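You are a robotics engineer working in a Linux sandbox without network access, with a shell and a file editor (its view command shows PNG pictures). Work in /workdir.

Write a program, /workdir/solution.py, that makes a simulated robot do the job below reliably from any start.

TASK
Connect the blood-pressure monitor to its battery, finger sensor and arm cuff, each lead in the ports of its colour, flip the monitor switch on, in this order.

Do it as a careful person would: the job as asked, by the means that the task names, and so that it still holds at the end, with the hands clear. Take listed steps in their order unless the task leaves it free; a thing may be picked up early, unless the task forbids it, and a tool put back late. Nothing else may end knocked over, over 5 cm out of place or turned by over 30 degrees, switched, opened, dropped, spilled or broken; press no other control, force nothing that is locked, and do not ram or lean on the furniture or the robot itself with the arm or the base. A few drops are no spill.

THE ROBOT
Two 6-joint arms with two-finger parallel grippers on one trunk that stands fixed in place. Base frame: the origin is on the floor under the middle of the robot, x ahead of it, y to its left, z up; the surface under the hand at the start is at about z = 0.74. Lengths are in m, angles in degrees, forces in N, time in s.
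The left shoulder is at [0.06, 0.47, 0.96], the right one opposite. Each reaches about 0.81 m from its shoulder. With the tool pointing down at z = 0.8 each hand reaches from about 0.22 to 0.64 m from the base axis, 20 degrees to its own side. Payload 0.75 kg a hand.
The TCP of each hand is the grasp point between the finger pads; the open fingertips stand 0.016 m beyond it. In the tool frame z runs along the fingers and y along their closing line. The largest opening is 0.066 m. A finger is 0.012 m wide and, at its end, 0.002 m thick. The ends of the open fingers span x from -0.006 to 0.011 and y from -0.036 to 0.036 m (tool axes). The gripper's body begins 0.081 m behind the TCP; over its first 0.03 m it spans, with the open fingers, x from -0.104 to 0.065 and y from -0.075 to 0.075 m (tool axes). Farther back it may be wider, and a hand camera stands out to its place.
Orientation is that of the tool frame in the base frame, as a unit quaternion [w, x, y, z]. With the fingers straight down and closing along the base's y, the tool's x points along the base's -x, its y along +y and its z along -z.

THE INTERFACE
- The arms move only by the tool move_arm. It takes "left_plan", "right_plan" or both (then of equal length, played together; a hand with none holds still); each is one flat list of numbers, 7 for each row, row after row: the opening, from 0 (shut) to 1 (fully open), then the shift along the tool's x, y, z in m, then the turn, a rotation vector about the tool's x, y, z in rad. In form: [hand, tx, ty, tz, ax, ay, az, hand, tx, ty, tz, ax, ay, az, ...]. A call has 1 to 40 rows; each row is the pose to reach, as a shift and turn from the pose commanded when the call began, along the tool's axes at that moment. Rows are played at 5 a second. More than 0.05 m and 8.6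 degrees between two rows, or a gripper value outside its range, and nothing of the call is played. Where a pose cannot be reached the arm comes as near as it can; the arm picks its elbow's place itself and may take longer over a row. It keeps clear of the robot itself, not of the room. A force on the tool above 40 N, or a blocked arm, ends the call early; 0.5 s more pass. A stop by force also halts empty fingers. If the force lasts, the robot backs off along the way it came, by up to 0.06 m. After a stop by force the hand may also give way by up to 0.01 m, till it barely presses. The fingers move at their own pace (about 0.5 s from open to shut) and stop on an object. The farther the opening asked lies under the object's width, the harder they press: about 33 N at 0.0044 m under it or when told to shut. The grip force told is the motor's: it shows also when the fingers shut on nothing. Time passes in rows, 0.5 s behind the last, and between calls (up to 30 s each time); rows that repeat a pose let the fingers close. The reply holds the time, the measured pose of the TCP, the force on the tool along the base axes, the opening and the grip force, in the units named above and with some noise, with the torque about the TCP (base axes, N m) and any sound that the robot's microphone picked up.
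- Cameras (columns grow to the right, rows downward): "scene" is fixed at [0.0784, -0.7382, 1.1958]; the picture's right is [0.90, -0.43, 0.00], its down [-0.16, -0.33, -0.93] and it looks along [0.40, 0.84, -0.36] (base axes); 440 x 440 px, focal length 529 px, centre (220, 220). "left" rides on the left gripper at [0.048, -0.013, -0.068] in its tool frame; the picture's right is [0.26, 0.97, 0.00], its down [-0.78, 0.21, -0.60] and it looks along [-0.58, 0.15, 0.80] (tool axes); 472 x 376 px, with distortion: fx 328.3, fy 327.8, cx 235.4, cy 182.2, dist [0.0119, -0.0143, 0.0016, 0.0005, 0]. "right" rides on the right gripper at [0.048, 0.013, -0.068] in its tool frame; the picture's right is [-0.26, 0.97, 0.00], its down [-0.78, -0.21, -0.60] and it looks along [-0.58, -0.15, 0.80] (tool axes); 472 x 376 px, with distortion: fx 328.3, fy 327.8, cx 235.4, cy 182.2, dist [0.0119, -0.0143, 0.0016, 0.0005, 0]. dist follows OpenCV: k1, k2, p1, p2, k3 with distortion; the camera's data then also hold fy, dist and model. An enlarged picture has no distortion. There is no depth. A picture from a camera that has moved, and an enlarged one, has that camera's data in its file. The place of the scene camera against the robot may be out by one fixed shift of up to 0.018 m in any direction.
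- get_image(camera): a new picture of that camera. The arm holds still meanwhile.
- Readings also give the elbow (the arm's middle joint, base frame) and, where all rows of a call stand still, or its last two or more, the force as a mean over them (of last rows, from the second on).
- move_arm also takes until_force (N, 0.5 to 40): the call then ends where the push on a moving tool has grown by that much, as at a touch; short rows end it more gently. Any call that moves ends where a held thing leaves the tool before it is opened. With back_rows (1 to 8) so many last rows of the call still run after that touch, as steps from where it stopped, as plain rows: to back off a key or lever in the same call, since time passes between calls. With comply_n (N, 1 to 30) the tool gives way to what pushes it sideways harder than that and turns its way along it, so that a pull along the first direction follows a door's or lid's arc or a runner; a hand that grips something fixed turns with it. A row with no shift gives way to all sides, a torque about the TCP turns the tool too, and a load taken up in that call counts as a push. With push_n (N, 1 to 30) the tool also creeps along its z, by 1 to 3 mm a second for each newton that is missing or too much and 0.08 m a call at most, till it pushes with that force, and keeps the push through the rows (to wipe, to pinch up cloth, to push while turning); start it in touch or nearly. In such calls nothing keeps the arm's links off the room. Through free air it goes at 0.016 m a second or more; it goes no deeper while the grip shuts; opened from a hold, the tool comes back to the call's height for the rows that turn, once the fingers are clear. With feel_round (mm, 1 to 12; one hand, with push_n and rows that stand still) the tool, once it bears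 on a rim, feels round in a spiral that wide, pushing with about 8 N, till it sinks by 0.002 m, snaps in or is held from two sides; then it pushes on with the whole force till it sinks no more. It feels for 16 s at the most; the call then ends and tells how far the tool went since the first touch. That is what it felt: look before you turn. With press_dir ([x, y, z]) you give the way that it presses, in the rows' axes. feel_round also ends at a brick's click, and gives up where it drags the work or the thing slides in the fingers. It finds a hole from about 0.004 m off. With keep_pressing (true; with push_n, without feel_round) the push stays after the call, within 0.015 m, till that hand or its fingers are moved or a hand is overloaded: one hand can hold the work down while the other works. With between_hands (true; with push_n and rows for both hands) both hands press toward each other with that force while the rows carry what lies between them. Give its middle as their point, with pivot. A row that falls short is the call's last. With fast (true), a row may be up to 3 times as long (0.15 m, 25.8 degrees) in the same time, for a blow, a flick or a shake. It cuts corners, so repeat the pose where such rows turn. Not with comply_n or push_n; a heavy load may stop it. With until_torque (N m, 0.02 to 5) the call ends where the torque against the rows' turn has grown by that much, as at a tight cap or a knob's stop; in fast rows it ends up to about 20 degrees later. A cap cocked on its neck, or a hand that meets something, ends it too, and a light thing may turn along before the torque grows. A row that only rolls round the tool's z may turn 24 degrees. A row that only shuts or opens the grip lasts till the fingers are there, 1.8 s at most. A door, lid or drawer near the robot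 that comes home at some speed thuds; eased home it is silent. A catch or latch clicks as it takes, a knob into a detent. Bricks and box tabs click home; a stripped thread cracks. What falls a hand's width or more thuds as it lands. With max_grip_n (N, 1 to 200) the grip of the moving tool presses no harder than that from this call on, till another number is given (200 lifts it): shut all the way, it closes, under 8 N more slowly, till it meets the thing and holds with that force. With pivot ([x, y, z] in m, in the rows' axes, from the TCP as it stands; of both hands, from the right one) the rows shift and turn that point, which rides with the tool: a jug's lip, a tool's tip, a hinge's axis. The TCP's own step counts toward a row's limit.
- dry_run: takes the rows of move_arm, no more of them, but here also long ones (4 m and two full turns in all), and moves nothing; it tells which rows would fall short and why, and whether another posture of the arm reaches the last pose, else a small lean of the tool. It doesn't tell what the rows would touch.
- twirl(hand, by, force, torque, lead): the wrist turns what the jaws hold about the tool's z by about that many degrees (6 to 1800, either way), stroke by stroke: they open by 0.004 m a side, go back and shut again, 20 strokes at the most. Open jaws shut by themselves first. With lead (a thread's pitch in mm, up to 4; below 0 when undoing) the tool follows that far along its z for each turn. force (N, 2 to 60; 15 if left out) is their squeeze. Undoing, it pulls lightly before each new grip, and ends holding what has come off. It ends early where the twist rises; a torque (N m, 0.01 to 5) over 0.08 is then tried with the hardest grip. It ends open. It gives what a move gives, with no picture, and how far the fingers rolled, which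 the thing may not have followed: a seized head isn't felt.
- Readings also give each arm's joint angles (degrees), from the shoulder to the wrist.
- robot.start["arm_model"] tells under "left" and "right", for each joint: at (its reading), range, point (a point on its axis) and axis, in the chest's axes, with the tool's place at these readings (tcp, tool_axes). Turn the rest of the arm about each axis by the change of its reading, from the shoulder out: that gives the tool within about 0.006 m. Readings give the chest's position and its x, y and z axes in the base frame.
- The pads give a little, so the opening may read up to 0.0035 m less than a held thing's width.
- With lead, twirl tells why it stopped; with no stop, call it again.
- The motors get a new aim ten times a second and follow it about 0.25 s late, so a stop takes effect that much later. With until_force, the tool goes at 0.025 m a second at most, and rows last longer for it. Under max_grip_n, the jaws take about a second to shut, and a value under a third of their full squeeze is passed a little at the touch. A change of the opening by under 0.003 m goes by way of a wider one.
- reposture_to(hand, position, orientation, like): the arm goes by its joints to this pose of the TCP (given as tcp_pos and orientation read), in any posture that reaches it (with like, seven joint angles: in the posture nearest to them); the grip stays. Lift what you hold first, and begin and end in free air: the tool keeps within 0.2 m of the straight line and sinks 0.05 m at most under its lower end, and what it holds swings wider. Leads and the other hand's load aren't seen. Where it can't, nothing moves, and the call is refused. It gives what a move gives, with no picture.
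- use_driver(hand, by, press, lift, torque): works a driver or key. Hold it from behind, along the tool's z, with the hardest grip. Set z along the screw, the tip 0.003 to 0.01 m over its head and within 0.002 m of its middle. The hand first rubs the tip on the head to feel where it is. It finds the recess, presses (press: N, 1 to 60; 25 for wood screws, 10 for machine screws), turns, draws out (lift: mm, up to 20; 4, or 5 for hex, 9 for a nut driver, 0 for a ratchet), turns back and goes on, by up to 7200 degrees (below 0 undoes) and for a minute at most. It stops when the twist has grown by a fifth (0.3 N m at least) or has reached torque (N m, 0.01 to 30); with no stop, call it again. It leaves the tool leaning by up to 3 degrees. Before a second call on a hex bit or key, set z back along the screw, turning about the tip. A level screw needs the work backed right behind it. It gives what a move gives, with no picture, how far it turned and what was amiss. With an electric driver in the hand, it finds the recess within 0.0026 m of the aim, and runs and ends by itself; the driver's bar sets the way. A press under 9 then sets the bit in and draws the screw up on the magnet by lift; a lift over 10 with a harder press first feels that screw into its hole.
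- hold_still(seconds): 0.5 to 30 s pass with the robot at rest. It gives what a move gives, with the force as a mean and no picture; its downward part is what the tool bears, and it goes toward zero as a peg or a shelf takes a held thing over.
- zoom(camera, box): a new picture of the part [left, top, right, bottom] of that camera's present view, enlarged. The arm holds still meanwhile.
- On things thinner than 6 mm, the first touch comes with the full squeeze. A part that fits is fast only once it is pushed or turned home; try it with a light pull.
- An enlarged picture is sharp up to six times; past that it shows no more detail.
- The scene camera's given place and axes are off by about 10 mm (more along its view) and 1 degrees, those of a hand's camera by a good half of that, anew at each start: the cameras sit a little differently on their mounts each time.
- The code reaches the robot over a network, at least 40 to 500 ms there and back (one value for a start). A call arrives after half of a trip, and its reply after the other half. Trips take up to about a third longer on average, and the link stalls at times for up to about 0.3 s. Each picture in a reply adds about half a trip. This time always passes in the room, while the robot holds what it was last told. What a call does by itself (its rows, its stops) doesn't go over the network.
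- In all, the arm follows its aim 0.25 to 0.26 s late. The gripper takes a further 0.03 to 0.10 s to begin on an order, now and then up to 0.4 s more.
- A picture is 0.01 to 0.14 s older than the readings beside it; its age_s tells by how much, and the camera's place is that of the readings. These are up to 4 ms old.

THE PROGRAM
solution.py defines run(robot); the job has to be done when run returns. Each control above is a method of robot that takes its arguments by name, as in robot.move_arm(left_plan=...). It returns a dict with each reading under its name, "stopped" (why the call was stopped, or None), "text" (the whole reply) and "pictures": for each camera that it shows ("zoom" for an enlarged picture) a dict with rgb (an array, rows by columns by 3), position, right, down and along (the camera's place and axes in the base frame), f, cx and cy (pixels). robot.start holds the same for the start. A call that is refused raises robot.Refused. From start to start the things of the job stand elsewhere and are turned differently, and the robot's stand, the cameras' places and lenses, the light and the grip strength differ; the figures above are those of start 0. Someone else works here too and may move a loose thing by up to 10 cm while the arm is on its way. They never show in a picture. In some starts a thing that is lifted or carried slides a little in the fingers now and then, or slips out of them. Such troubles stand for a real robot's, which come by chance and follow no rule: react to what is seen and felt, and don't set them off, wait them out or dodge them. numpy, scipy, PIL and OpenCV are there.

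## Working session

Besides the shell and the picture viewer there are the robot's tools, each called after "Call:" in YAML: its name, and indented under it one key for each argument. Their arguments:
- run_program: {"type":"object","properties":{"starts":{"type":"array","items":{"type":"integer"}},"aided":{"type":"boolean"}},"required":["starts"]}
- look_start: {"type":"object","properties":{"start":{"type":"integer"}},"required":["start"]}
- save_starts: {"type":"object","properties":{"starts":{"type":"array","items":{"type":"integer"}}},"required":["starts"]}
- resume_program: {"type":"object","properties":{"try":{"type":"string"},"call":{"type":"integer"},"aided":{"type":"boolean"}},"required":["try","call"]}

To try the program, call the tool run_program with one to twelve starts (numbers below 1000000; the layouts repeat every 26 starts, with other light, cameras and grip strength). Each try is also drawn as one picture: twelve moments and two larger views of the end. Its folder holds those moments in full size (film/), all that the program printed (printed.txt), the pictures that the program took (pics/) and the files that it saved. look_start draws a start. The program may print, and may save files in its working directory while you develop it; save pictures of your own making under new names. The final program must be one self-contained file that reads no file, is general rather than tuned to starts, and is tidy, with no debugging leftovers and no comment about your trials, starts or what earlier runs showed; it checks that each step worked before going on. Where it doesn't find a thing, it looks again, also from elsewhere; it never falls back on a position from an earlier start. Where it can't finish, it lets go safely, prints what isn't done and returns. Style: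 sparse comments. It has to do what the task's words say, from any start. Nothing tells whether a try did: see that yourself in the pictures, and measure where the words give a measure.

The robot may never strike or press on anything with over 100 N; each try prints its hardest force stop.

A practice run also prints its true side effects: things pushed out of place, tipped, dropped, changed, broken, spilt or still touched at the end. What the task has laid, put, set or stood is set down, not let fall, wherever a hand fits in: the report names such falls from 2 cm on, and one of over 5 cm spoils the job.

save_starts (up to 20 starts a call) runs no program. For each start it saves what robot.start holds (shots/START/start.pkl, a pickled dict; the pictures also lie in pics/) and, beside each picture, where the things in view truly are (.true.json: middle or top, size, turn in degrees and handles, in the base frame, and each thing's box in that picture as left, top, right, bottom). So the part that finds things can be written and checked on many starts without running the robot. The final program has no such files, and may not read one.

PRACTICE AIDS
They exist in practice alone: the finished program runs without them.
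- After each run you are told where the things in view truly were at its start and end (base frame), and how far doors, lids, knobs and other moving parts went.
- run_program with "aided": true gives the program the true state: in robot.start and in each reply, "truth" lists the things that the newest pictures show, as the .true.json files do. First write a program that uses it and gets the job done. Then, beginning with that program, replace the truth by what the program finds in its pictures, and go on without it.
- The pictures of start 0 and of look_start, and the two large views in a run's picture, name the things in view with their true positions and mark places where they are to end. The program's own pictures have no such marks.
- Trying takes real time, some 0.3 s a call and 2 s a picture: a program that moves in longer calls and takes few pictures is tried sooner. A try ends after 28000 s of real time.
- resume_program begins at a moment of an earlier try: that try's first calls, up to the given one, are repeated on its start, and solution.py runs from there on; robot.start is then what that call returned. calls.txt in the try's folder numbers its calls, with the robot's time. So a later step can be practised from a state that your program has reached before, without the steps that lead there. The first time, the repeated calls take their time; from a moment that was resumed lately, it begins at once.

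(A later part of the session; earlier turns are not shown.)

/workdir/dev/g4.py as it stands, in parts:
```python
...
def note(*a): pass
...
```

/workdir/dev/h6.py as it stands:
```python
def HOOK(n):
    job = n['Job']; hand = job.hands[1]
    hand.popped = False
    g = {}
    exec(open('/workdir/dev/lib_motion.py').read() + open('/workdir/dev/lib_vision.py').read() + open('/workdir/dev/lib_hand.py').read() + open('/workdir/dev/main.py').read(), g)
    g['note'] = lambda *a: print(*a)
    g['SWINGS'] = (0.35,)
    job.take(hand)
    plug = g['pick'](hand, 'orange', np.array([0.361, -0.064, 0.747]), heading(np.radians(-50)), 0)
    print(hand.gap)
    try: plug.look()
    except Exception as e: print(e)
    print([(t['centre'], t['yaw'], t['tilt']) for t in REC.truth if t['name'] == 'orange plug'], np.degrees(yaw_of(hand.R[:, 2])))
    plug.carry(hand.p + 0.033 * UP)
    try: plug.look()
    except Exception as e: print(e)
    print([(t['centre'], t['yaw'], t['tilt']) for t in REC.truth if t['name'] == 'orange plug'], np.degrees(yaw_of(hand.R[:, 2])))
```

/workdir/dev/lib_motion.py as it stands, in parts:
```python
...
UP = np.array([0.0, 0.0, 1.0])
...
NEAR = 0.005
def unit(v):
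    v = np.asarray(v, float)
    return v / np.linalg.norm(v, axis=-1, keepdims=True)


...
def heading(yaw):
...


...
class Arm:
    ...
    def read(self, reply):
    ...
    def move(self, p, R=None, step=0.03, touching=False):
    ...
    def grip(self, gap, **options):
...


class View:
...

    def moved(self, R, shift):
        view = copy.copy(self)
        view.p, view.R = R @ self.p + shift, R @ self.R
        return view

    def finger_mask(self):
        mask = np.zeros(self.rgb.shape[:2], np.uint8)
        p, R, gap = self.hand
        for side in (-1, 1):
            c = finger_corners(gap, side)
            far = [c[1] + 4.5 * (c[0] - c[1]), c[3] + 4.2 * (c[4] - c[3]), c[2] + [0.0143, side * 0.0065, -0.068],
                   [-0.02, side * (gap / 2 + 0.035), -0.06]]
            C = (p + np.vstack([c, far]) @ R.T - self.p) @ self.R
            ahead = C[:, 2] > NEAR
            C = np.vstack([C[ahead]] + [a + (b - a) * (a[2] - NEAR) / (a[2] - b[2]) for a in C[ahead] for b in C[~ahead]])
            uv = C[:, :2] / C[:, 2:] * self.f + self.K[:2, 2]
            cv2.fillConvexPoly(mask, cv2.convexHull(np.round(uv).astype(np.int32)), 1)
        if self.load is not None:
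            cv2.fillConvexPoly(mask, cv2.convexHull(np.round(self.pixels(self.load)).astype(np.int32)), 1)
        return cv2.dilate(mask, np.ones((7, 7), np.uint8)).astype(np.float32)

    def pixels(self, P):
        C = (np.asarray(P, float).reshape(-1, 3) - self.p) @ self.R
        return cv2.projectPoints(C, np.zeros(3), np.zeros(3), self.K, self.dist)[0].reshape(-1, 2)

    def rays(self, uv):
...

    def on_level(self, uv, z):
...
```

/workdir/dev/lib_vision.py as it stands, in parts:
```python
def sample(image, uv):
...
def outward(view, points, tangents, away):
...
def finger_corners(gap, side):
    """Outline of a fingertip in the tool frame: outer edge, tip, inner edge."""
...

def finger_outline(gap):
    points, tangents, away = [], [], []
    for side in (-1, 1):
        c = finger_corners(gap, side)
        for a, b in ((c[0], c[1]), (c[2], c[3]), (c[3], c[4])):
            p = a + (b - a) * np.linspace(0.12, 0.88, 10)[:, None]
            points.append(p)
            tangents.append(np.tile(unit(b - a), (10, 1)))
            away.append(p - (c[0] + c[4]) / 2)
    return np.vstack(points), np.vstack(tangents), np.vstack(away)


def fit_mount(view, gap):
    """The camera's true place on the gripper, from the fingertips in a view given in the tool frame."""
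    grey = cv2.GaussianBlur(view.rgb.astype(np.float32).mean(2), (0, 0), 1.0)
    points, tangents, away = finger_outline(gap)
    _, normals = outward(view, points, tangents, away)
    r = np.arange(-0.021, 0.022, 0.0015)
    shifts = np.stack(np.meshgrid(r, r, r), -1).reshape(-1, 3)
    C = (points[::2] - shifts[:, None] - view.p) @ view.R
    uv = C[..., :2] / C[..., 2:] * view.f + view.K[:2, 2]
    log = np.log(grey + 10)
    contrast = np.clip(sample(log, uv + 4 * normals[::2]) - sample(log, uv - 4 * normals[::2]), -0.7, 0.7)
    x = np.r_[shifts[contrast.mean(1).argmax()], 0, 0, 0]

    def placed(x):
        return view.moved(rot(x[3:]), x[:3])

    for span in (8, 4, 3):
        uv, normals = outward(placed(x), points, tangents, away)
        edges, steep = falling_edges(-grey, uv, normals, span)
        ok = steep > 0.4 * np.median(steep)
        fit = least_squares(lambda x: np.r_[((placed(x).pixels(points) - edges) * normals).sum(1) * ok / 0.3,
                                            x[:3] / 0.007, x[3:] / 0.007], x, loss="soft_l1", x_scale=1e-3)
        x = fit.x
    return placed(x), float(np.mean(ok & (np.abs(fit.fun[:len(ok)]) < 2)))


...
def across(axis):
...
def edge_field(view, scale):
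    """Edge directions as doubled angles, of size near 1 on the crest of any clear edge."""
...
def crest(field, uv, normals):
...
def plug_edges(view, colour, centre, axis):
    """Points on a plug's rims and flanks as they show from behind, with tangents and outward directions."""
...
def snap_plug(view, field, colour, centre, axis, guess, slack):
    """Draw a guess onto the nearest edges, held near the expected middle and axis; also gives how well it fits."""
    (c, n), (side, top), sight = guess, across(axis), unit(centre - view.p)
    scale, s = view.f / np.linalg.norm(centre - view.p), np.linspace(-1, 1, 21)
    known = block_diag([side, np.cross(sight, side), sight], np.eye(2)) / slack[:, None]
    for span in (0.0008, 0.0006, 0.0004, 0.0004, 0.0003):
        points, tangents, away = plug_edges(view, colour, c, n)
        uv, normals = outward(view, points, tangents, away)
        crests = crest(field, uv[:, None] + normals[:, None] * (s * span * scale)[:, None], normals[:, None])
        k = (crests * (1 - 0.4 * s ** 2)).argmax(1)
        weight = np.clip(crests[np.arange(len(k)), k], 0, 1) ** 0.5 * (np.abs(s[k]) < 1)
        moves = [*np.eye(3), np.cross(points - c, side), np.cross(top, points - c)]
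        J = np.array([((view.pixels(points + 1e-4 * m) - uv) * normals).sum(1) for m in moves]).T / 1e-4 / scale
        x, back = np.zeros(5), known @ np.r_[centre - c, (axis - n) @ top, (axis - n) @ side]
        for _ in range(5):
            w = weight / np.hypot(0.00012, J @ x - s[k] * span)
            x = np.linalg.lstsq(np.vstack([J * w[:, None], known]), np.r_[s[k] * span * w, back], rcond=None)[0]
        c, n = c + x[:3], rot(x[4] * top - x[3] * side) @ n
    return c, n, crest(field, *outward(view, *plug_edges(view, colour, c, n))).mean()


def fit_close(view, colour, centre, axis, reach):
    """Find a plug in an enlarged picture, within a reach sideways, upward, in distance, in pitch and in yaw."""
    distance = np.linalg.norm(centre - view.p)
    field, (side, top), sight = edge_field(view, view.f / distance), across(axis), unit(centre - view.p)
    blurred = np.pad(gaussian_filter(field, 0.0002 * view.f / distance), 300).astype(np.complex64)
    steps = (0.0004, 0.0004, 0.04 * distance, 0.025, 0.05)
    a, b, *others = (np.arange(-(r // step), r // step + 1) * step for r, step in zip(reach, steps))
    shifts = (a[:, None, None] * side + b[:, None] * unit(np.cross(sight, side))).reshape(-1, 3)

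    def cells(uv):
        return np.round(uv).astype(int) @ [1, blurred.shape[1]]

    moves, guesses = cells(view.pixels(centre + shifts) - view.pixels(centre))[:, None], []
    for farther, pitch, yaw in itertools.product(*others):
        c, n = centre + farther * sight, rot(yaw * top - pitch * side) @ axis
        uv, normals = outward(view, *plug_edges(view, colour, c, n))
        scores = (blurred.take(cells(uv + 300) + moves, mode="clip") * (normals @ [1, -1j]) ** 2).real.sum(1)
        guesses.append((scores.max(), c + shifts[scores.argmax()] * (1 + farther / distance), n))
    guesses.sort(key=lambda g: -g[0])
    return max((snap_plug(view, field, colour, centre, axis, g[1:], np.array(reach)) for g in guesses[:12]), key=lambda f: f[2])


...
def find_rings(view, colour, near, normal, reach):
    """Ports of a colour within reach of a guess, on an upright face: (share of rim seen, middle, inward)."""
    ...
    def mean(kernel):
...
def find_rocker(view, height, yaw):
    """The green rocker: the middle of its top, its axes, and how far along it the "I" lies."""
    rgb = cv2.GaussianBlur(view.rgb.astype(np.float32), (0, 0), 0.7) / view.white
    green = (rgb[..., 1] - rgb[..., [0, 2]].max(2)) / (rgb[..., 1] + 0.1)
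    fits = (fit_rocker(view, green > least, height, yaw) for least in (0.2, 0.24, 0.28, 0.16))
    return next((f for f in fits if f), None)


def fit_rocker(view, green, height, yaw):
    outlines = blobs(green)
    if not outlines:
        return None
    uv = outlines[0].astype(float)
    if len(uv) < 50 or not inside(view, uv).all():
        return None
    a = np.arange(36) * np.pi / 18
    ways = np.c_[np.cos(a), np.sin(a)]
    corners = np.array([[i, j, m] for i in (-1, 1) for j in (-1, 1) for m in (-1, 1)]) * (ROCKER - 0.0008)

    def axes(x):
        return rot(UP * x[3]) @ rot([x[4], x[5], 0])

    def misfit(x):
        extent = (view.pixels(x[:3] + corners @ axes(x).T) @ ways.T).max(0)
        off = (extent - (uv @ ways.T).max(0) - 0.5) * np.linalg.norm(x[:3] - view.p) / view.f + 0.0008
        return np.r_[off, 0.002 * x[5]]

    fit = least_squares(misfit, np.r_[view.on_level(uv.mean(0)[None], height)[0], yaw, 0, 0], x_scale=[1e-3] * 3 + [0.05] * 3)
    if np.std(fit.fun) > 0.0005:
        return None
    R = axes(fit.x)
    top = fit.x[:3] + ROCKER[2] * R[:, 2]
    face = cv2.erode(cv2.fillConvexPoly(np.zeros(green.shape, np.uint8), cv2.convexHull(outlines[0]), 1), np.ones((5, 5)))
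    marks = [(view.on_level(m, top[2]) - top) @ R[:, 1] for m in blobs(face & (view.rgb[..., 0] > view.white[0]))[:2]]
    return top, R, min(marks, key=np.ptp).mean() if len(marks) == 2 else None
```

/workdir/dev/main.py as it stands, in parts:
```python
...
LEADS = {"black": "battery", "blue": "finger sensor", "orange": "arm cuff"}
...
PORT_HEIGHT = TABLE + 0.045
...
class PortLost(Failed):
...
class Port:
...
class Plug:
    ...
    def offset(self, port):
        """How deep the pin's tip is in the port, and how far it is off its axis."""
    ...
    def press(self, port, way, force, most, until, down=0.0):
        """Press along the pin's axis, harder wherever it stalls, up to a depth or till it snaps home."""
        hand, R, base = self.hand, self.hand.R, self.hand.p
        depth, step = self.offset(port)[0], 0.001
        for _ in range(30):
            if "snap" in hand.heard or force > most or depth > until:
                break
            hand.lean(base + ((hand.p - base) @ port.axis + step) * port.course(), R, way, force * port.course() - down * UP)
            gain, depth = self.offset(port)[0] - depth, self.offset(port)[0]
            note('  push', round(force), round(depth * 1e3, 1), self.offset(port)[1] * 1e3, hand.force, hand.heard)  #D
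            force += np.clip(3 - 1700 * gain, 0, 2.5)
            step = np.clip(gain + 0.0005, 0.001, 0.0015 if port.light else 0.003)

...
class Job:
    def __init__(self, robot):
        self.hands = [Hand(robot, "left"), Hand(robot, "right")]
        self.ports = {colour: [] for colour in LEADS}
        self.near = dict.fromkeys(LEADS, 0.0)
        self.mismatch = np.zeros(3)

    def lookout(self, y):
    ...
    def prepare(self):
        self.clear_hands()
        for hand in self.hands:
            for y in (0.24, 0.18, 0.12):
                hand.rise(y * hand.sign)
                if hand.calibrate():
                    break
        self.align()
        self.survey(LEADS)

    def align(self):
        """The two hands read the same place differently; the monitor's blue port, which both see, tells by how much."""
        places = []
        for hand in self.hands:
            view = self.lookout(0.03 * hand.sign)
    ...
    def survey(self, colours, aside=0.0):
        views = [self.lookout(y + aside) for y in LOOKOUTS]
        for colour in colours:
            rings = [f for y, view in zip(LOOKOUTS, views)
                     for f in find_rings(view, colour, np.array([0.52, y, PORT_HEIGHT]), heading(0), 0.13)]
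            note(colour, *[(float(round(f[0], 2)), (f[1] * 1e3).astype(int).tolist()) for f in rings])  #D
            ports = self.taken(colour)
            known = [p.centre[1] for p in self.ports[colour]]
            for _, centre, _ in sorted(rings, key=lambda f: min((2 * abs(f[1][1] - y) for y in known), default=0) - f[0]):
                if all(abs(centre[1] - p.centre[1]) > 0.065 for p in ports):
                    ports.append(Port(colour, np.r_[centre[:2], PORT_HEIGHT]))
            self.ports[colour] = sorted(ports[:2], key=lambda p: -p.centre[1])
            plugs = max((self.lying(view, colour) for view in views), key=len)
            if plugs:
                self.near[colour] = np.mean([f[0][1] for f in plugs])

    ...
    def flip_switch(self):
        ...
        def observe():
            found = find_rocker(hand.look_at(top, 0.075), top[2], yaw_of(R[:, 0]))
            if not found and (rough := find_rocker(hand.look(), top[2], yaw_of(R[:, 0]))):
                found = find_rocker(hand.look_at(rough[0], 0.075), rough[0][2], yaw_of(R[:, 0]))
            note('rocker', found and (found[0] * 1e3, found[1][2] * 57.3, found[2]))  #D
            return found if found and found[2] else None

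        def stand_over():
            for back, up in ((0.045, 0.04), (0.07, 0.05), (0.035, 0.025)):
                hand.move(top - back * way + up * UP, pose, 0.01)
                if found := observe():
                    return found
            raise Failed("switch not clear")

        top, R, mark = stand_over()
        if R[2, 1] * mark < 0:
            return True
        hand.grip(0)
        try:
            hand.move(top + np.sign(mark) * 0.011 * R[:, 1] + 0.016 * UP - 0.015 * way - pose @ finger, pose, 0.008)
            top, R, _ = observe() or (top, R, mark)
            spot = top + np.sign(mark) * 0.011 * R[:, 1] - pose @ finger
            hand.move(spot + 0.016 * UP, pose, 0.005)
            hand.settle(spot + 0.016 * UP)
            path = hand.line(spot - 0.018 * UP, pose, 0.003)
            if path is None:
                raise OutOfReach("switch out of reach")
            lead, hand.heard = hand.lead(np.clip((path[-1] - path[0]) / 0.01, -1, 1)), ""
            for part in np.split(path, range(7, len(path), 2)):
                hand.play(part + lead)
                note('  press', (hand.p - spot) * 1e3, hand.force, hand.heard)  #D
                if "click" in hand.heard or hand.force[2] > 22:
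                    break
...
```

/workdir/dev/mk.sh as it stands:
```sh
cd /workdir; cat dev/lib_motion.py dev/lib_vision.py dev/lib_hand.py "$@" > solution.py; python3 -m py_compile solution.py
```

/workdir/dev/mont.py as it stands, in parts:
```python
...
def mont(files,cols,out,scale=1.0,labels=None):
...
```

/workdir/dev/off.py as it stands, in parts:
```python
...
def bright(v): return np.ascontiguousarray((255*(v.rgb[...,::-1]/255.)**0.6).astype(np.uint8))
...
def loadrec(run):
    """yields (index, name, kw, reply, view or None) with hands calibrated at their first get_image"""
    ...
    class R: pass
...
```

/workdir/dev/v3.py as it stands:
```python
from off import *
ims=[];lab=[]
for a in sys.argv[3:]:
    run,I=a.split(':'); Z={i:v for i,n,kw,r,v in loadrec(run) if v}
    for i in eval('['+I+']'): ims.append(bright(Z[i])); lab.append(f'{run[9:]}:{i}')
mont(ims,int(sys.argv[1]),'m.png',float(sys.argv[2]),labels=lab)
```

```bash
cd /workdir/dev; python3 v3.py 4 0.75 039_start44:134,143,163,221 039_start26:96,100 039_start41:427,432; awk '$1>=108 && $1<=128' ../runs/039_start44/notes.txt | cut -c1-120; awk '$1>=190 && $1<=232' ../runs/039_start44/notes.txt | grep -v -E "feed|track" | cut -c1-120
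```

```text
109 track [-0.2 -0.2  0.2] 1.0 [ 0.1 -2.3 -0.7]
112 plugs ([398, 208, 756], -9)
113 plug [-11.9  10.9  95.2] [-41.1   2.3  39.9] 68 [  5.7  -7.9 -10.2]
116 plug [16.8 -1.2 33.3] [-40.8   0.1  40.3] 62 [-5.5  7.1  7.6]
120 plug [ 5.1 -0.8 12.6] [-41.2   0.3  39.8] 61 [  5.   -7.7 -12.6]
120 lying [ 5.1 -0.  12.6] 44.0 0
123 held [  5.6   0.3 -12.9] 43.9 42 0.0 12.4
125 held [  5.7   0.3 -12.8] 43.9 37 0.0 12.4
125 track [-0.1  1.7 -0.7] 0.22 [ 0.1 -2.1 -0.4]
127 held [  5.7   0.2 -12.7] 43.7 39 0.0 12.4
127 track [ 0.  -0.7 -0.1] 0.23 [ 0.1 -2.2  0.2]
127 aim -34.5 [ 0.  -1.   0.6] over 1
190 plugs ([402, 209, 752], -9)
191 plug [-14.   11.1  95.2] [-41.2   2.1  39.7] 69 [  6.2  -8.4 -10. ]
194 plug [14.7 -1.3 33.1] [-41.1   0.2  40. ] 63 [-6.5  4.8  8.7]
198 plug [ 5.7 -0.5  9.7] [-41.4   0.1  39.6] 61 [  5.9  -7.5 -13.5]
198 lying [ 5.7 -0.   9.7] 43.7 0
201 held [  3.2   0.2 -11.5] 42.3 43 0.0 12.5
203 held [  3.4   0.3 -11.5] 42.3 42 0.0 12.5
205 held [  3.5   0.2 -11.4] 41.9 38 0.0 12.5
205 aim -33.8 [-0.   0.9 -0.4] over 8
207 held [  3.5   0.2 -11.4] 42.0 39 0.0 12.5
207 aim -19.7 [-0.   0.4 -1.1] over 7
212 held [  3.6   0.3 -11.4] 41.9 40 0.0 12.5
217 held [  3.5   0.3 -11.4] 42.0 39 0.0 12.5
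221 held [  3.6   0.3 -11.4] 42.0 39 0.0 12.5
230   push 2 2.9 [ 0.  -0.3 -0.6] [-16.6  13.7   8.8] 
231   push 4 3.3 [ 0.  -0.2 -0.6] [-17.5  11.1   7.2] 
232   push 7 4.0 [ 0.  -0.2 -0.8] [-19.9  14.1   8. ] Traceback (most recent call last):
  File "/workdir/dev/v3.py", line 5, in <module>
    for i in eval('['+I+']'): ims.append(bright(Z[i])); lab.append(f'{run[9:]}:{i}')
                                                ~^^^
KeyError: 100
```

View /workdir/dev/m.png

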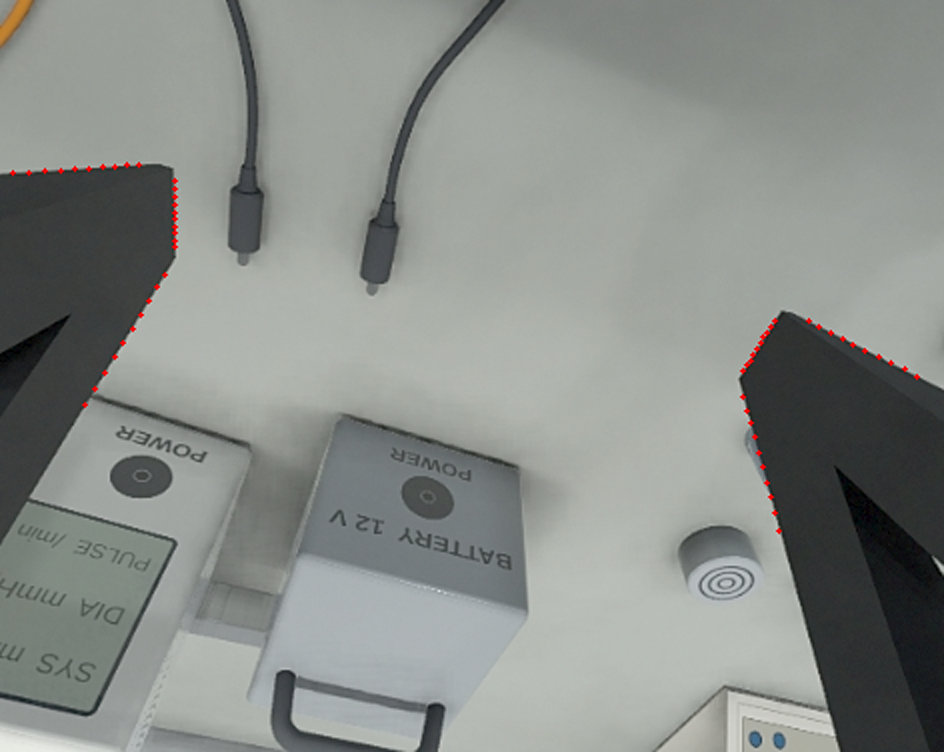

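```bash
cd /workdir/dev; cat > m2.py <<'EOF'
from off import *
ims=[];lab=[]
for a in sys.argv[1:]:
    run,I=a.split(':'); Z={i:v for i,n,kw,r,v in loadrec(run) if v}
    for i in eval('['+I+']'):
        v=Z[i]; im=bright(v); m=v.finger_mask()
        cs=cv2.findContours((m>0.5).astype(np.uint8),cv2.RETR_LIST,cv2.CHAIN_APPROX_NONE)[0]
        cv2.drawContours(im,cs,-1,(0,0,255),1); ims.append(im); lab.append(f'{run[9:]}:{i} {v.side} {np.round(v.hand[1].T@(v.p-v.hand[0])*1e3)}')
mont(ims,4,'m.png',.75,labels=lab)
EOF
python3 m2.py 039_start38:46,49,35 039_start44:134,163 039_start41:427,432 039_start43:11
```

```text
(no output)
```

View /workdir/dev/m.png

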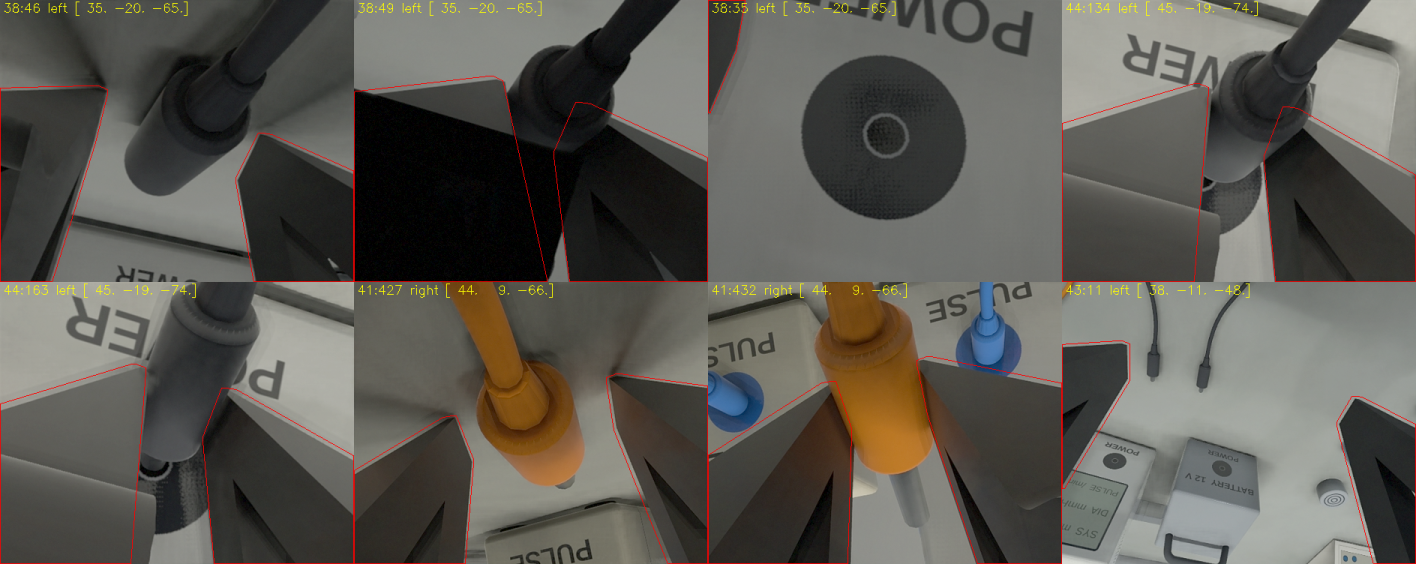

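```bash
cd /workdir/dev; cat > m3.py <<'EOF'
from off import *
V={}
for run,i in (('039_start38',49),('039_start44',134)):
    v={k:v for k,n,kw,r,v in loadrec(run) if v}[i]; p,R,g=v.hand; V[run]=v.moved(R.T,-R.T@p); print(g,V[run].p*1e3)
a,b=V.values()
ims=[cv2.resize((255*(v.rgb[...,::-1]/255.)**0.35).astype(np.uint8),None,fx=1.5,fy=1.5) for v in (a,b)]
cv2.imwrite('m.png',np.hstack(ims))
def tri(ua,ub):
    ra,rb=a.rays([ua])[0],b.rays([ub])[0]; t=np.linalg.lstsq(np.c_[ra,-rb],b.p-a.p,rcond=None)[0]
    return (a.p+t[0]*ra)*1e3,(b.p+t[1]*rb)*1e3
print(tri((304,203),(211,284)))
pickle.dump([v.__dict__ for v in (a,b)],open('ab.pkl','wb'))
EOF
python3 m3.py
```

```text
0.0139 [ 34.92 -20.14 -65.33]
0.0139 [ 45.23 -19.16 -74.3 ]
(array([ 26.86, -12.78, -46.49]), array([ 26.68, -12.5 , -46.67]))
```

View /workdir/dev/m.png

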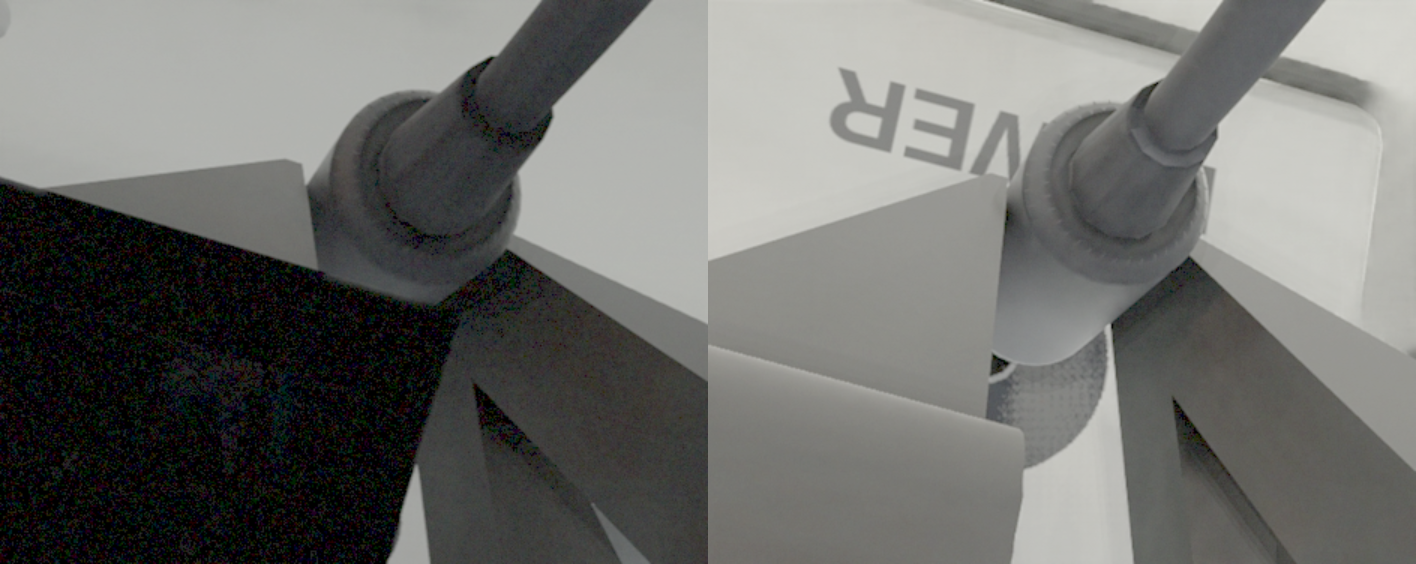

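```bash
cd /workdir/dev; cat replay.py; cp lib_motion.py lib_motion_v8.py; cp lib_vision.py lib_vision_v8.py; cp main.py main_v8.py; python3 - <<'EOF'
s=open('lib_motion.py').read()
old=s[s.index('    def moved(self, R, shift):'):s.index('    def pixels(self, P):')]
new='''    def moved(self, R, shift):
        view = copy.copy(self)
        view.p, view.R = R @ self.p + shift, R @ self.R
        if self.hand:
            view.hand = R @ self.hand[0] + shift, R @ self.hand[1], self.hand[2]
        return view

    def finger_mask(self, in_front=False):
        """Where the fingers and their load show, or only the finger that stands in front of a thing between them."""
        p, R, gap = self.hand
        sides = [side for side in (-1, 1) if not in_front or side * (self.p - p) @ R[:, 1] > gap / 2]
        solids = [p + part @ R.T for side in sides for part in finger_parts(gap, side)]
        mask = np.zeros(self.rgb.shape[:2], np.uint8)
        for solid in solids + [self.load] * (self.load is not None):
            C = (solid - self.p) @ self.R
            ahead = C[:, 2] > NEAR
            C = np.vstack([C[ahead]] + [a + (b - a) * (a[2] - NEAR) / (a[2] - b[2]) for a in C[ahead] for b in C[~ahead]])
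            if len(C):
                uv = C[:, :2] / C[:, 2:] * self.f + self.K[:2, 2]
                cv2.fillConvexPoly(mask, cv2.convexHull(np.round(uv).astype(np.int32)), 1)
        return cv2.dilate(mask, np.ones((7, 7), np.uint8)).astype(np.float32)

'''
s=s.replace(old,new)
open('lib_motion.py','w').write(s)
s=open('lib_vision.py').read()
s=s.replace('''def finger_outline(gap):''','''def finger_parts(gap, side):
    """A finger's blade and the block at its root, each as corners in the tool frame."""
    c = finger_corners(gap, side)
    root = [c[1] + 4.5 * (c[0] - c[1]), c[3] + 4.2 * (c[4] - c[3]), c[2] + [0.0143, side * 0.0065, -0.068],
            [-0.02, side * (gap / 2 + 0.035), -0.06]]
    block = itertools.product((0.01, 0.027), side * (gap / 2 + np.array([0.0057, 0.03])), (-0.065, -0.0466))
    return np.vstack([c, root]), np.array(list(block))


def finger_outline(gap):''')
s=s.replace('''    r = np.arange(-0.021, 0.022, 0.0015)
    shifts = np.stack(np.meshgrid(r, r, r), -1).reshape(-1, 3)
''','''    r = np.arange(-0.0195, 0.02, 0.0015)
    shifts = np.stack(np.meshgrid(r, r, 1.6 * r), -1).reshape(-1, 3) @ view.R.T
''')
s=s.replace('''    """Draw a guess onto the nearest edges, held near the expected middle and axis; also gives how well it fits."""''','''    """Draw a guess onto the nearest edges, held near the expected middle and axis."""''')
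s=s.replace('''    return c, n, crest(field, *outward(view, *plug_edges(view, colour, c, n))).mean()
''','''    return c, n
''')
s=s.replace('''    """Find a plug in an enlarged picture, within a reach sideways, upward, in distance, in pitch and in yaw."""
    distance = np.linalg.norm(centre - view.p)
    field, (side, top), sight = edge_field(view, view.f / distance), across(axis), unit(centre - view.p)
''','''    """A plug's middle, axis and clarity in an enlarged picture; reach is sideways, upward, in distance, pitch and yaw."""
    distance, shown = np.linalg.norm(centre - view.p), 1 - view.finger_mask(in_front=True)
    field, (side, top), sight = edge_field(view, view.f / distance) * shown, across(axis), unit(centre - view.p)
''')
s=s.replace('''    return max((snap_plug(view, field, colour, centre, axis, g[1:], np.array(reach)) for g in guesses[:12]), key=lambda f: f[2])
''','''    fits = [snap_plug(view, field, colour, centre, axis, g[1:], np.array(reach)) for g in guesses[:12]]
    edges = [outward(view, *plug_edges(view, colour, *fit)) for fit in fits]
    k = np.argmax([crest(field, *e).sum() for e in edges])
    return *fits[k], crest(field, *edges[k]).mean() / max(sample(shown, edges[k][0]).mean(), 0.35)
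''')
open('lib_vision.py','w').write(s)
EOF
python3 m2.py 039_start38:46,49,35 039_start44:134,163 039_start43:3,11,13
```

```text
"""offline replay of a run with its own solution.py; usage: g=load('012'); patch; go(g,'012')"""
import glob,sys
def load(run,own=True):
    g={'__name__':'sol'}; f=glob.glob(f'/workdir/runs/{run}*/solution.py')[0] if own else '/workdir/solution.py'
    exec(compile(open(f).read(),f,'exec'),g); return g
def go(g,run,n=10**6):
    import pickle
    g['REPLAY']=(run,min(n,len(pickle.load(open(glob.glob(f'/workdir/runs/{run}*/rec.pkl')[0],'rb'))['log'])))
    try: g['run'](None)
    except SystemExit as e: print(e)
```

View /workdir/dev/m.png

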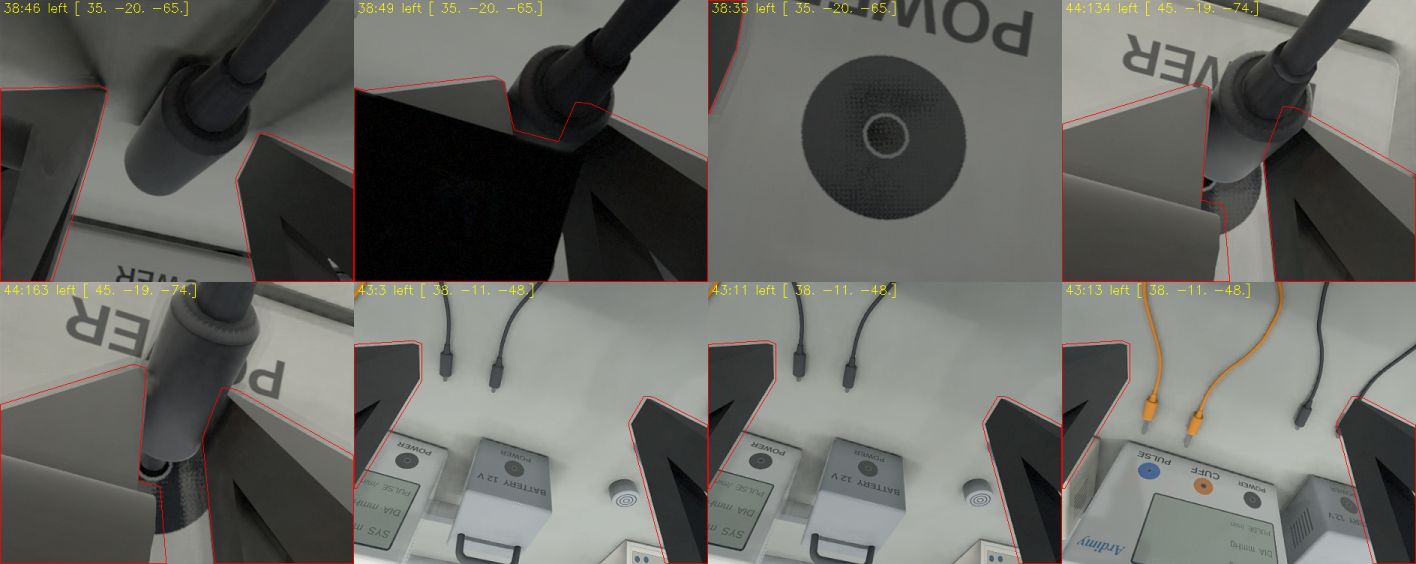

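```bash
cd /workdir/dev; python3 - <<'EOF'
s=open('lib_vision.py').read()
s=s.replace("(0.01, 0.027), side","(0.01, 0.0268), side")
s=s.replace('''    """The green rocker: the middle of its top, its axes, and how far along it the "I" lies."""''','''    """The green rocker: the middle of its top, its axes, and the end that bears the "I" (1, -1, or 0 if unread)."""''')
old=s[s.index("    marks = [(view.on_level(m"):]
new='''    v, u = np.nonzero(face & (view.rgb[..., 0] > view.white[0]))
    if len(u) < 40:
        return top, R, 0
    rays = view.rays(np.c_[u, v])
    along = (view.p - top + rays * ((top - view.p) @ R[:, 2] / (rays @ R[:, 2]))[:, None]) @ R[:, 1]
    marks = along[along < 0], along[along > 0]
    return top, R, np.sign(marks[0].std() - marks[1].std()) if min(map(len, marks)) > 10 else 0
'''
s=s.replace(old,new)
open('lib_vision.py','w').write(s)
s=open('main.py').read()
s=s.replace('''            note('rocker', found and (found[0] * 1e3, found[1][2] * 57.3, found[2]))  #D
            return found if found and found[2] else None
''','''            note('rocker', found and (found[0] * 1e3, found[1][2] * 57.3, found[2]))  #D
            return found
''')
s=s.replace('''        top, R, mark = stand_over()
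        if R[2, 1] * mark < 0:
            return True
        hand.grip(0)
        try:
            hand.move(top + np.sign(mark) * 0.011 * R[:, 1] + 0.016 * UP - 0.015 * way - pose @ finger, pose, 0.008)
            top, R, _ = observe() or (top, R, mark)
            spot = top + np.sign(mark) * 0.011 * R[:, 1] - pose @ finger
''','''        top, R, mark = stand_over()
        if self.flipped(R[2, 1]):
            return True
        # While the switch is off, its "I" end is the raised one.
        end = np.sign(R[2, 1] + 0.06 * mark)
        hand.grip(0)
        try:
            hand.move(top + end * 0.011 * R[:, 1] + 0.016 * UP - 0.015 * way - pose @ finger, pose, 0.008)
            top, R, _ = observe() or (top, R, mark)
            spot = top + end * 0.011 * R[:, 1] - pose @ finger
''')
s=s.replace('''        top, R, mark = stand_over()
        return R[2, 1] * mark < 0
''','''        top, R, _ = stand_over()
        return self.flipped(R[2, 1])

    def flipped(self, slope):
        """Whether the rocker has tipped over since it was first seen."""
        self.off_slope = self.off_slope or slope
        return abs(slope - self.off_slope) > 0.2
''')
s=s.replace('''        self.mismatch = np.zeros(3)
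''','''        self.mismatch, self.off_slope = np.zeros(3), None
''')
s=s.replace('''        depth, step = self.offset(port)[0], 0.001
        for _ in range(30):
            if "snap" in hand.heard or force > most or depth > until:
                break
''','''        (depth, aside), step = self.offset(port), 0.001
        for _ in range(30):
            if "snap" in hand.heard or force > most or depth > until or np.linalg.norm(self.offset(port)[1] - aside) > 0.003:
                break
''')
open('main.py','w').write(s)
EOF
cat > m4.py <<'EOF'
from off import *
from multiprocessing import Pool
DEV={'black':'battery pack','blue':'finger sensor','orange':'arm cuff'}; OFF={'black':.075,'blue':-.075,'orange':0}
def one(run):
    L=loadrec(run); dev={}
    for i,n,kw,r,v in L[:24]:
        for t in r.get('truth',[]) if r['pictures'] else []: dev.setdefault(t['name'],t)
    N=open(f'/workdir/runs/{run}/notes.txt').read().split('\n')
    end=[int(l.split()[0]) for l in N if ' black (' in l or l.strip().endswith(' black')][0]
    V=[v for i,n,kw,r,v in L if v and i<=end][-4:]; out=[]
    for c in DEV:
        T=[]
        for name,o in((DEV[c],0),('blood-pressure monitor',OFF[c])):
            d=dev[name]; a=heading(np.radians(d['yaw']+90)); p=np.array(d['centre'])-.065*a+o*np.array([-a[1],a[0],0]); p[2]=.785; T.append(p)
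        best=[0,0]
        for y,v in zip((.26,.08,-.08,-.26),V):
            for s,p,_ in find_rings(v,c,np.array([.52,y,.785]),heading(0),.13):
                k=np.argmin([abs(p[1]-t[1]) for t in T])
                if abs(p[1]-T[k][1])<.05 and abs(p[0]-T[k][0])<.06 and abs(p[2]-.785)<.045: best[k]=max(best[k],s); out.append(('t',p-T[k]))
                else: out.append(('F',round(s,2),c,run,(p*1e3).round()))
        out+=[('T',round(b,2),c,run) for b in best]
    R=[]
    for l in N:
        if ' rocker (' in l:
            i=int(l.split()[0]); v=[v for k,n,kw,r,v in L if k==i][0]
            import re; z=float(re.findall(r'array\(\[(.*?)\]',l)[0].split(',')[2])/1e3
            f=find_rocker(v,z,0.0); R.append('x' if not f else '-0+'[int(f[2])+1])
    out.append(('R',''.join(R)))
    return out
runs=[r.split('/')[-1] for r in sorted(glob.glob('/workdir/runs/03[0-49]_*'))]
with Pool(4) as P: O=sum(P.map(one,runs),[])
print(sorted(o[1:] for o in O if o[0]=='T')[:10]); print(*sorted((o[1:] for o in O if o[0]=='F'),key=lambda o:-o[0])[:10],sep='\n')
E=np.array([o[1] for o in O if o[0]=='t'])*1e3; print(E.mean(0),E.std(0),E.min(0),E.max(0)); print([o[1] for o in O if o[0]=='R'])
EOF
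nproc; time python3 m4.py 2>&1 | sed 's/np.float64//g' | tail -20
```

```text
2
[((0.91), 'orange', '034_start24'), ((0.92), 'orange', '033_start24'), ((0.93), 'blue', '033_start24'), ((0.93), 'blue', '034_start24'), ((0.93), 'orange', '039_start46'), ((0.94), 'black', '030_start10'), ((0.94), 'black', '039_start28'), ((0.94), 'orange', '030_start10'), ((0.94), 'orange', '031_start15'), ((0.94), 'orange', '033_start24')]
((0.79), 'orange', '039_start41', array([ 541., -307.,  734.]))
((0.75), 'black', '030_start10', array([558., 199., 809.]))
((0.75), 'black', '033_start33', array([ 532., -168.,  784.]))
((0.74), 'black', '033_start27', array([637., 176., 778.]))
((0.74), 'black', '034_start24', array([ 594., -242.,  805.]))
((0.73), 'black', '033_start25', array([ 615., -202.,  768.]))
((0.73), 'black', '034_start35', array([562., -47., 804.]))
((0.72), 'black', '030_start6', array([634., -77., 728.]))
((0.71), 'black', '032_start21', array([579., -85., 786.]))
((0.7), 'black', '030_start10', array([ 617., -110.,  734.]))
[ 12.25   1.08 -12.18] [14.33 15.92 12.16] [-49.37 -47.33 -44.61] [57.14 42.91 43.46]
['', '---', '---', '---', '---', '-+-', '---', '', '---', '---', '---', '', '---', '---', '--', '---', '', '---', '---', '', '---', '---', '---', '---', '---', '+--', '---', '---', '---', '---', '---', '---', '---', '', '---', '---', '', '---', '--', '-']
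real	2m42.222s
user	5m3.803s
sys	0m1.669s
```

```bash
cd /workdir/dev; python3 - <<'EOF'
s=open('main.py').read()
s=s.replace('''        self.align()
        self.survey(LEADS)
''','''        self.align()
        for aside in (0, 0.04, -0.04, 0.08):
            self.survey([colour for colour, ports in self.ports.items() if len(ports) < 2], aside)
            if all(len(ports) == 2 for ports in self.ports.values()):
                return
        raise PortLost("port not found")
''')
s=s.replace('''            for _, centre, _ in sorted(rings, key=lambda f: min((2 * abs(f[1][1] - y) for y in known), default=0) - f[0]):
                if all(abs(centre[1] - p.centre[1]) > 0.065 for p in ports):
                    ports.append(Port(colour, np.r_[centre[:2], PORT_HEIGHT]))
''','''            # A ring where a port was seen before may be partly hidden by now.
            rings = [(score + 0.3 * any(abs(c[1] - y) < 0.04 for y in known), c) for score, c, _ in rings]
            for score, centre in sorted(rings, key=lambda f: -f[0]):
                if score > 0.8 and all(abs(centre[1] - p.centre[1]) > 0.065 for p in ports):
                    ports.append(Port(colour, np.r_[centre[:2], PORT_HEIGHT]))
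''')
open('main.py','w').write(s)
EOF
cd ..; sh dev/mk.sh dev/main.py dev/rec.py
```

```text
(no output)
```

Call:
save_starts:
  starts: [100,101,102,103,104,105,106,107,108,109,110,111,112,113,114,115,116,117,118,119]

```text
shots/100: start.pkl, pics/000_scene.true.json, pics/000_right.true.json, pics/000_left.true.json
shots/101: start.pkl, pics/000_scene.true.json, pics/000_right.true.json, pics/000_left.true.json
shots/102: start.pkl, pics/000_scene.true.json, pics/000_right.true.json, pics/000_left.true.json
shots/103: start.pkl, pics/000_scene.true.json, pics/000_right.true.json, pics/000_left.true.json
shots/104: start.pkl, pics/000_scene.true.json, pics/000_right.true.json, pics/000_left.true.json
shots/105: start.pkl, pics/000_scene.true.json, pics/000_right.true.json, pics/000_left.true.json
shots/106: start.pkl, pics/000_scene.true.json, pics/000_right.true.json, pics/000_left.true.json
shots/107: start.pkl, pics/000_scene.true.json, pics/000_right.true.json, pics/000_left.true.json
shots/108: start.pkl, pics/000_scene.true.json, pics/000_right.true.json, pics/000_left.true.json
shots/109: start.pkl, pics/000_scene.true.json, pics/000_right.true.json, pics/000_left.true.json
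shots/110: start.pkl, pics/000_scene.true.json, pics/000_right.true.json, pics/000_left.true.json
shots/111: start.pkl, pics/000_scene.true.json, pics/000_right.true.json, pics/000_left.true.json
shots/112: start.pkl, pics/000_scene.true.json, pics/000_right.true.json, pics/000_left.true.json
shots/113: start.pkl, pics/000_scene.true.json, pics/000_right.true.json, pics/000_left.true.json
shots/114: start.pkl, pics/000_scene.true.json, pics/000_right.true.json, pics/000_left.true.json
shots/115: start.pkl, pics/000_scene.true.json, pics/000_right.true.json, pics/000_left.true.json
shots/116: start.pkl, pics/000_scene.true.json, pics/000_right.true.json, pics/000_left.true.json
shots/117: start.pkl, pics/000_scene.true.json, pics/000_right.true.json, pics/000_left.true.json
shots/118: start.pkl, pics/000_scene.true.json, pics/000_right.true.json, pics/000_left.true.json
shots/119: start.pkl, pics/000_scene.true.json, pics/000_right.true.json, pics/000_left.true.json
```

Call:
save_starts:
  starts: [120,121,122,123,124,125,126,127,128,129,130,131,132,133,134,135,136,137,138,139]

```text
shots/120: start.pkl, pics/000_scene.true.json, pics/000_right.true.json, pics/000_left.true.json
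shots/121: start.pkl, pics/000_scene.true.json, pics/000_right.true.json, pics/000_left.true.json
shots/122: start.pkl, pics/000_scene.true.json, pics/000_right.true.json, pics/000_left.true.json
shots/123: start.pkl, pics/000_scene.true.json, pics/000_right.true.json, pics/000_left.true.json
shots/124: start.pkl, pics/000_scene.true.json, pics/000_right.true.json, pics/000_left.true.json
shots/125: start.pkl, pics/000_scene.true.json, pics/000_right.true.json, pics/000_left.true.json
shots/126: start.pkl, pics/000_scene.true.json, pics/000_right.true.json, pics/000_left.true.json
shots/127: start.pkl, pics/000_scene.true.json, pics/000_right.true.json, pics/000_left.true.json
shots/128: start.pkl, pics/000_scene.true.json, pics/000_right.true.json, pics/000_left.true.json
shots/129: start.pkl, pics/000_scene.true.json, pics/000_right.true.json, pics/000_left.true.json
shots/130: start.pkl, pics/000_scene.true.json, pics/000_right.true.json, pics/000_left.true.json
shots/131: start.pkl, pics/000_scene.true.json, pics/000_right.true.json, pics/000_left.true.json
shots/132: start.pkl, pics/000_scene.true.json, pics/000_right.true.json, pics/000_left.true.json
shots/133: start.pkl, pics/000_scene.true.json, pics/000_right.true.json, pics/000_left.true.json
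shots/134: start.pkl, pics/000_scene.true.json, pics/000_right.true.json, pics/000_left.true.json
shots/135: start.pkl, pics/000_scene.true.json, pics/000_right.true.json, pics/000_left.true.json
shots/136: start.pkl, pics/000_scene.true.json, pics/000_right.true.json, pics/000_left.true.json
shots/137: start.pkl, pics/000_scene.true.json, pics/000_right.true.json, pics/000_left.true.json
shots/138: start.pkl, pics/000_scene.true.json, pics/000_right.true.json, pics/000_left.true.json
shots/139: start.pkl, pics/000_scene.true.json, pics/000_right.true.json, pics/000_left.true.json
```

Call:
save_starts:
  starts: [140,141,142,143,144,145,146,147,148,149,150,151,152,153,154,155,156,157,158,159]

```text
shots/140: start.pkl, pics/000_scene.true.json, pics/000_right.true.json, pics/000_left.true.json
shots/141: start.pkl, pics/000_scene.true.json, pics/000_right.true.json, pics/000_left.true.json
shots/142: start.pkl, pics/000_scene.true.json, pics/000_right.true.json, pics/000_left.true.json
shots/143: start.pkl, pics/000_scene.true.json, pics/000_right.true.json, pics/000_left.true.json
shots/144: start.pkl, pics/000_scene.true.json, pics/000_right.true.json, pics/000_left.true.json
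shots/145: start.pkl, pics/000_scene.true.json, pics/000_right.true.json, pics/000_left.true.json
shots/146: start.pkl, pics/000_scene.true.json, pics/000_right.true.json, pics/000_left.true.json
shots/147: start.pkl, pics/000_scene.true.json, pics/000_right.true.json, pics/000_left.true.json
shots/148: start.pkl, pics/000_scene.true.json, pics/000_right.true.json, pics/000_left.true.json
shots/149: start.pkl, pics/000_scene.true.json, pics/000_right.true.json, pics/000_left.true.json
shots/150: start.pkl, pics/000_scene.true.json, pics/000_right.true.json, pics/000_left.true.json
shots/151: start.pkl, pics/000_scene.true.json, pics/000_right.true.json, pics/000_left.true.json
shots/152: start.pkl, pics/000_scene.true.json, pics/000_right.true.json, pics/000_left.true.json
shots/153: start.pkl, pics/000_scene.true.json, pics/000_right.true.json, pics/000_left.true.json
shots/154: start.pkl, pics/000_scene.true.json, pics/000_right.true.json, pics/000_left.true.json
shots/155: start.pkl, pics/000_scene.true.json, pics/000_right.true.json, pics/000_left.true.json
shots/156: start.pkl, pics/000_scene.true.json, pics/000_right.true.json, pics/000_left.true.json
shots/157: start.pkl, pics/000_scene.true.json, pics/000_right.true.json, pics/000_left.true.json
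shots/158: start.pkl, pics/000_scene.true.json, pics/000_right.true.json, pics/000_left.true.json
shots/159: start.pkl, pics/000_scene.true.json, pics/000_right.true.json, pics/000_left.true.json
```

Call:
save_starts:
  starts: [160,161,162,163,164,165,166,167,168,169,170,171,172,173,174,175,176,177,178,179]

```text
shots/160: start.pkl, pics/000_scene.true.json, pics/000_right.true.json, pics/000_left.true.json
shots/161: start.pkl, pics/000_scene.true.json, pics/000_right.true.json, pics/000_left.true.json
shots/162: start.pkl, pics/000_scene.true.json, pics/000_right.true.json, pics/000_left.true.json
shots/163: start.pkl, pics/000_scene.true.json, pics/000_right.true.json, pics/000_left.true.json
shots/164: start.pkl, pics/000_scene.true.json, pics/000_right.true.json, pics/000_left.true.json
shots/165: start.pkl, pics/000_scene.true.json, pics/000_right.true.json, pics/000_left.true.json
shots/166: start.pkl, pics/000_scene.true.json, pics/000_right.true.json, pics/000_left.true.json
shots/167: start.pkl, pics/000_scene.true.json, pics/000_right.true.json, pics/000_left.true.json
shots/168: start.pkl, pics/000_scene.true.json, pics/000_right.true.json, pics/000_left.true.json
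shots/169: start.pkl, pics/000_scene.true.json, pics/000_right.true.json, pics/000_left.true.json
shots/170: start.pkl, pics/000_scene.true.json, pics/000_right.true.json, pics/000_left.true.json
shots/171: start.pkl, pics/000_scene.true.json, pics/000_right.true.json, pics/000_left.true.json
shots/172: start.pkl, pics/000_scene.true.json, pics/000_right.true.json, pics/000_left.true.json
shots/173: start.pkl, pics/000_scene.true.json, pics/000_right.true.json, pics/000_left.true.json
shots/174: start.pkl, pics/000_scene.true.json, pics/000_right.true.json, pics/000_left.true.json
shots/175: start.pkl, pics/000_scene.true.json, pics/000_right.true.json, pics/000_left.true.json
shots/176: start.pkl, pics/000_scene.true.json, pics/000_right.true.json, pics/000_left.true.json
shots/177: start.pkl, pics/000_scene.true.json, pics/000_right.true.json, pics/000_left.true.json
shots/178: start.pkl, pics/000_scene.true.json, pics/000_right.true.json, pics/000_left.true.json
shots/179: start.pkl, pics/000_scene.true.json, pics/000_right.true.json, pics/000_left.true.json
```

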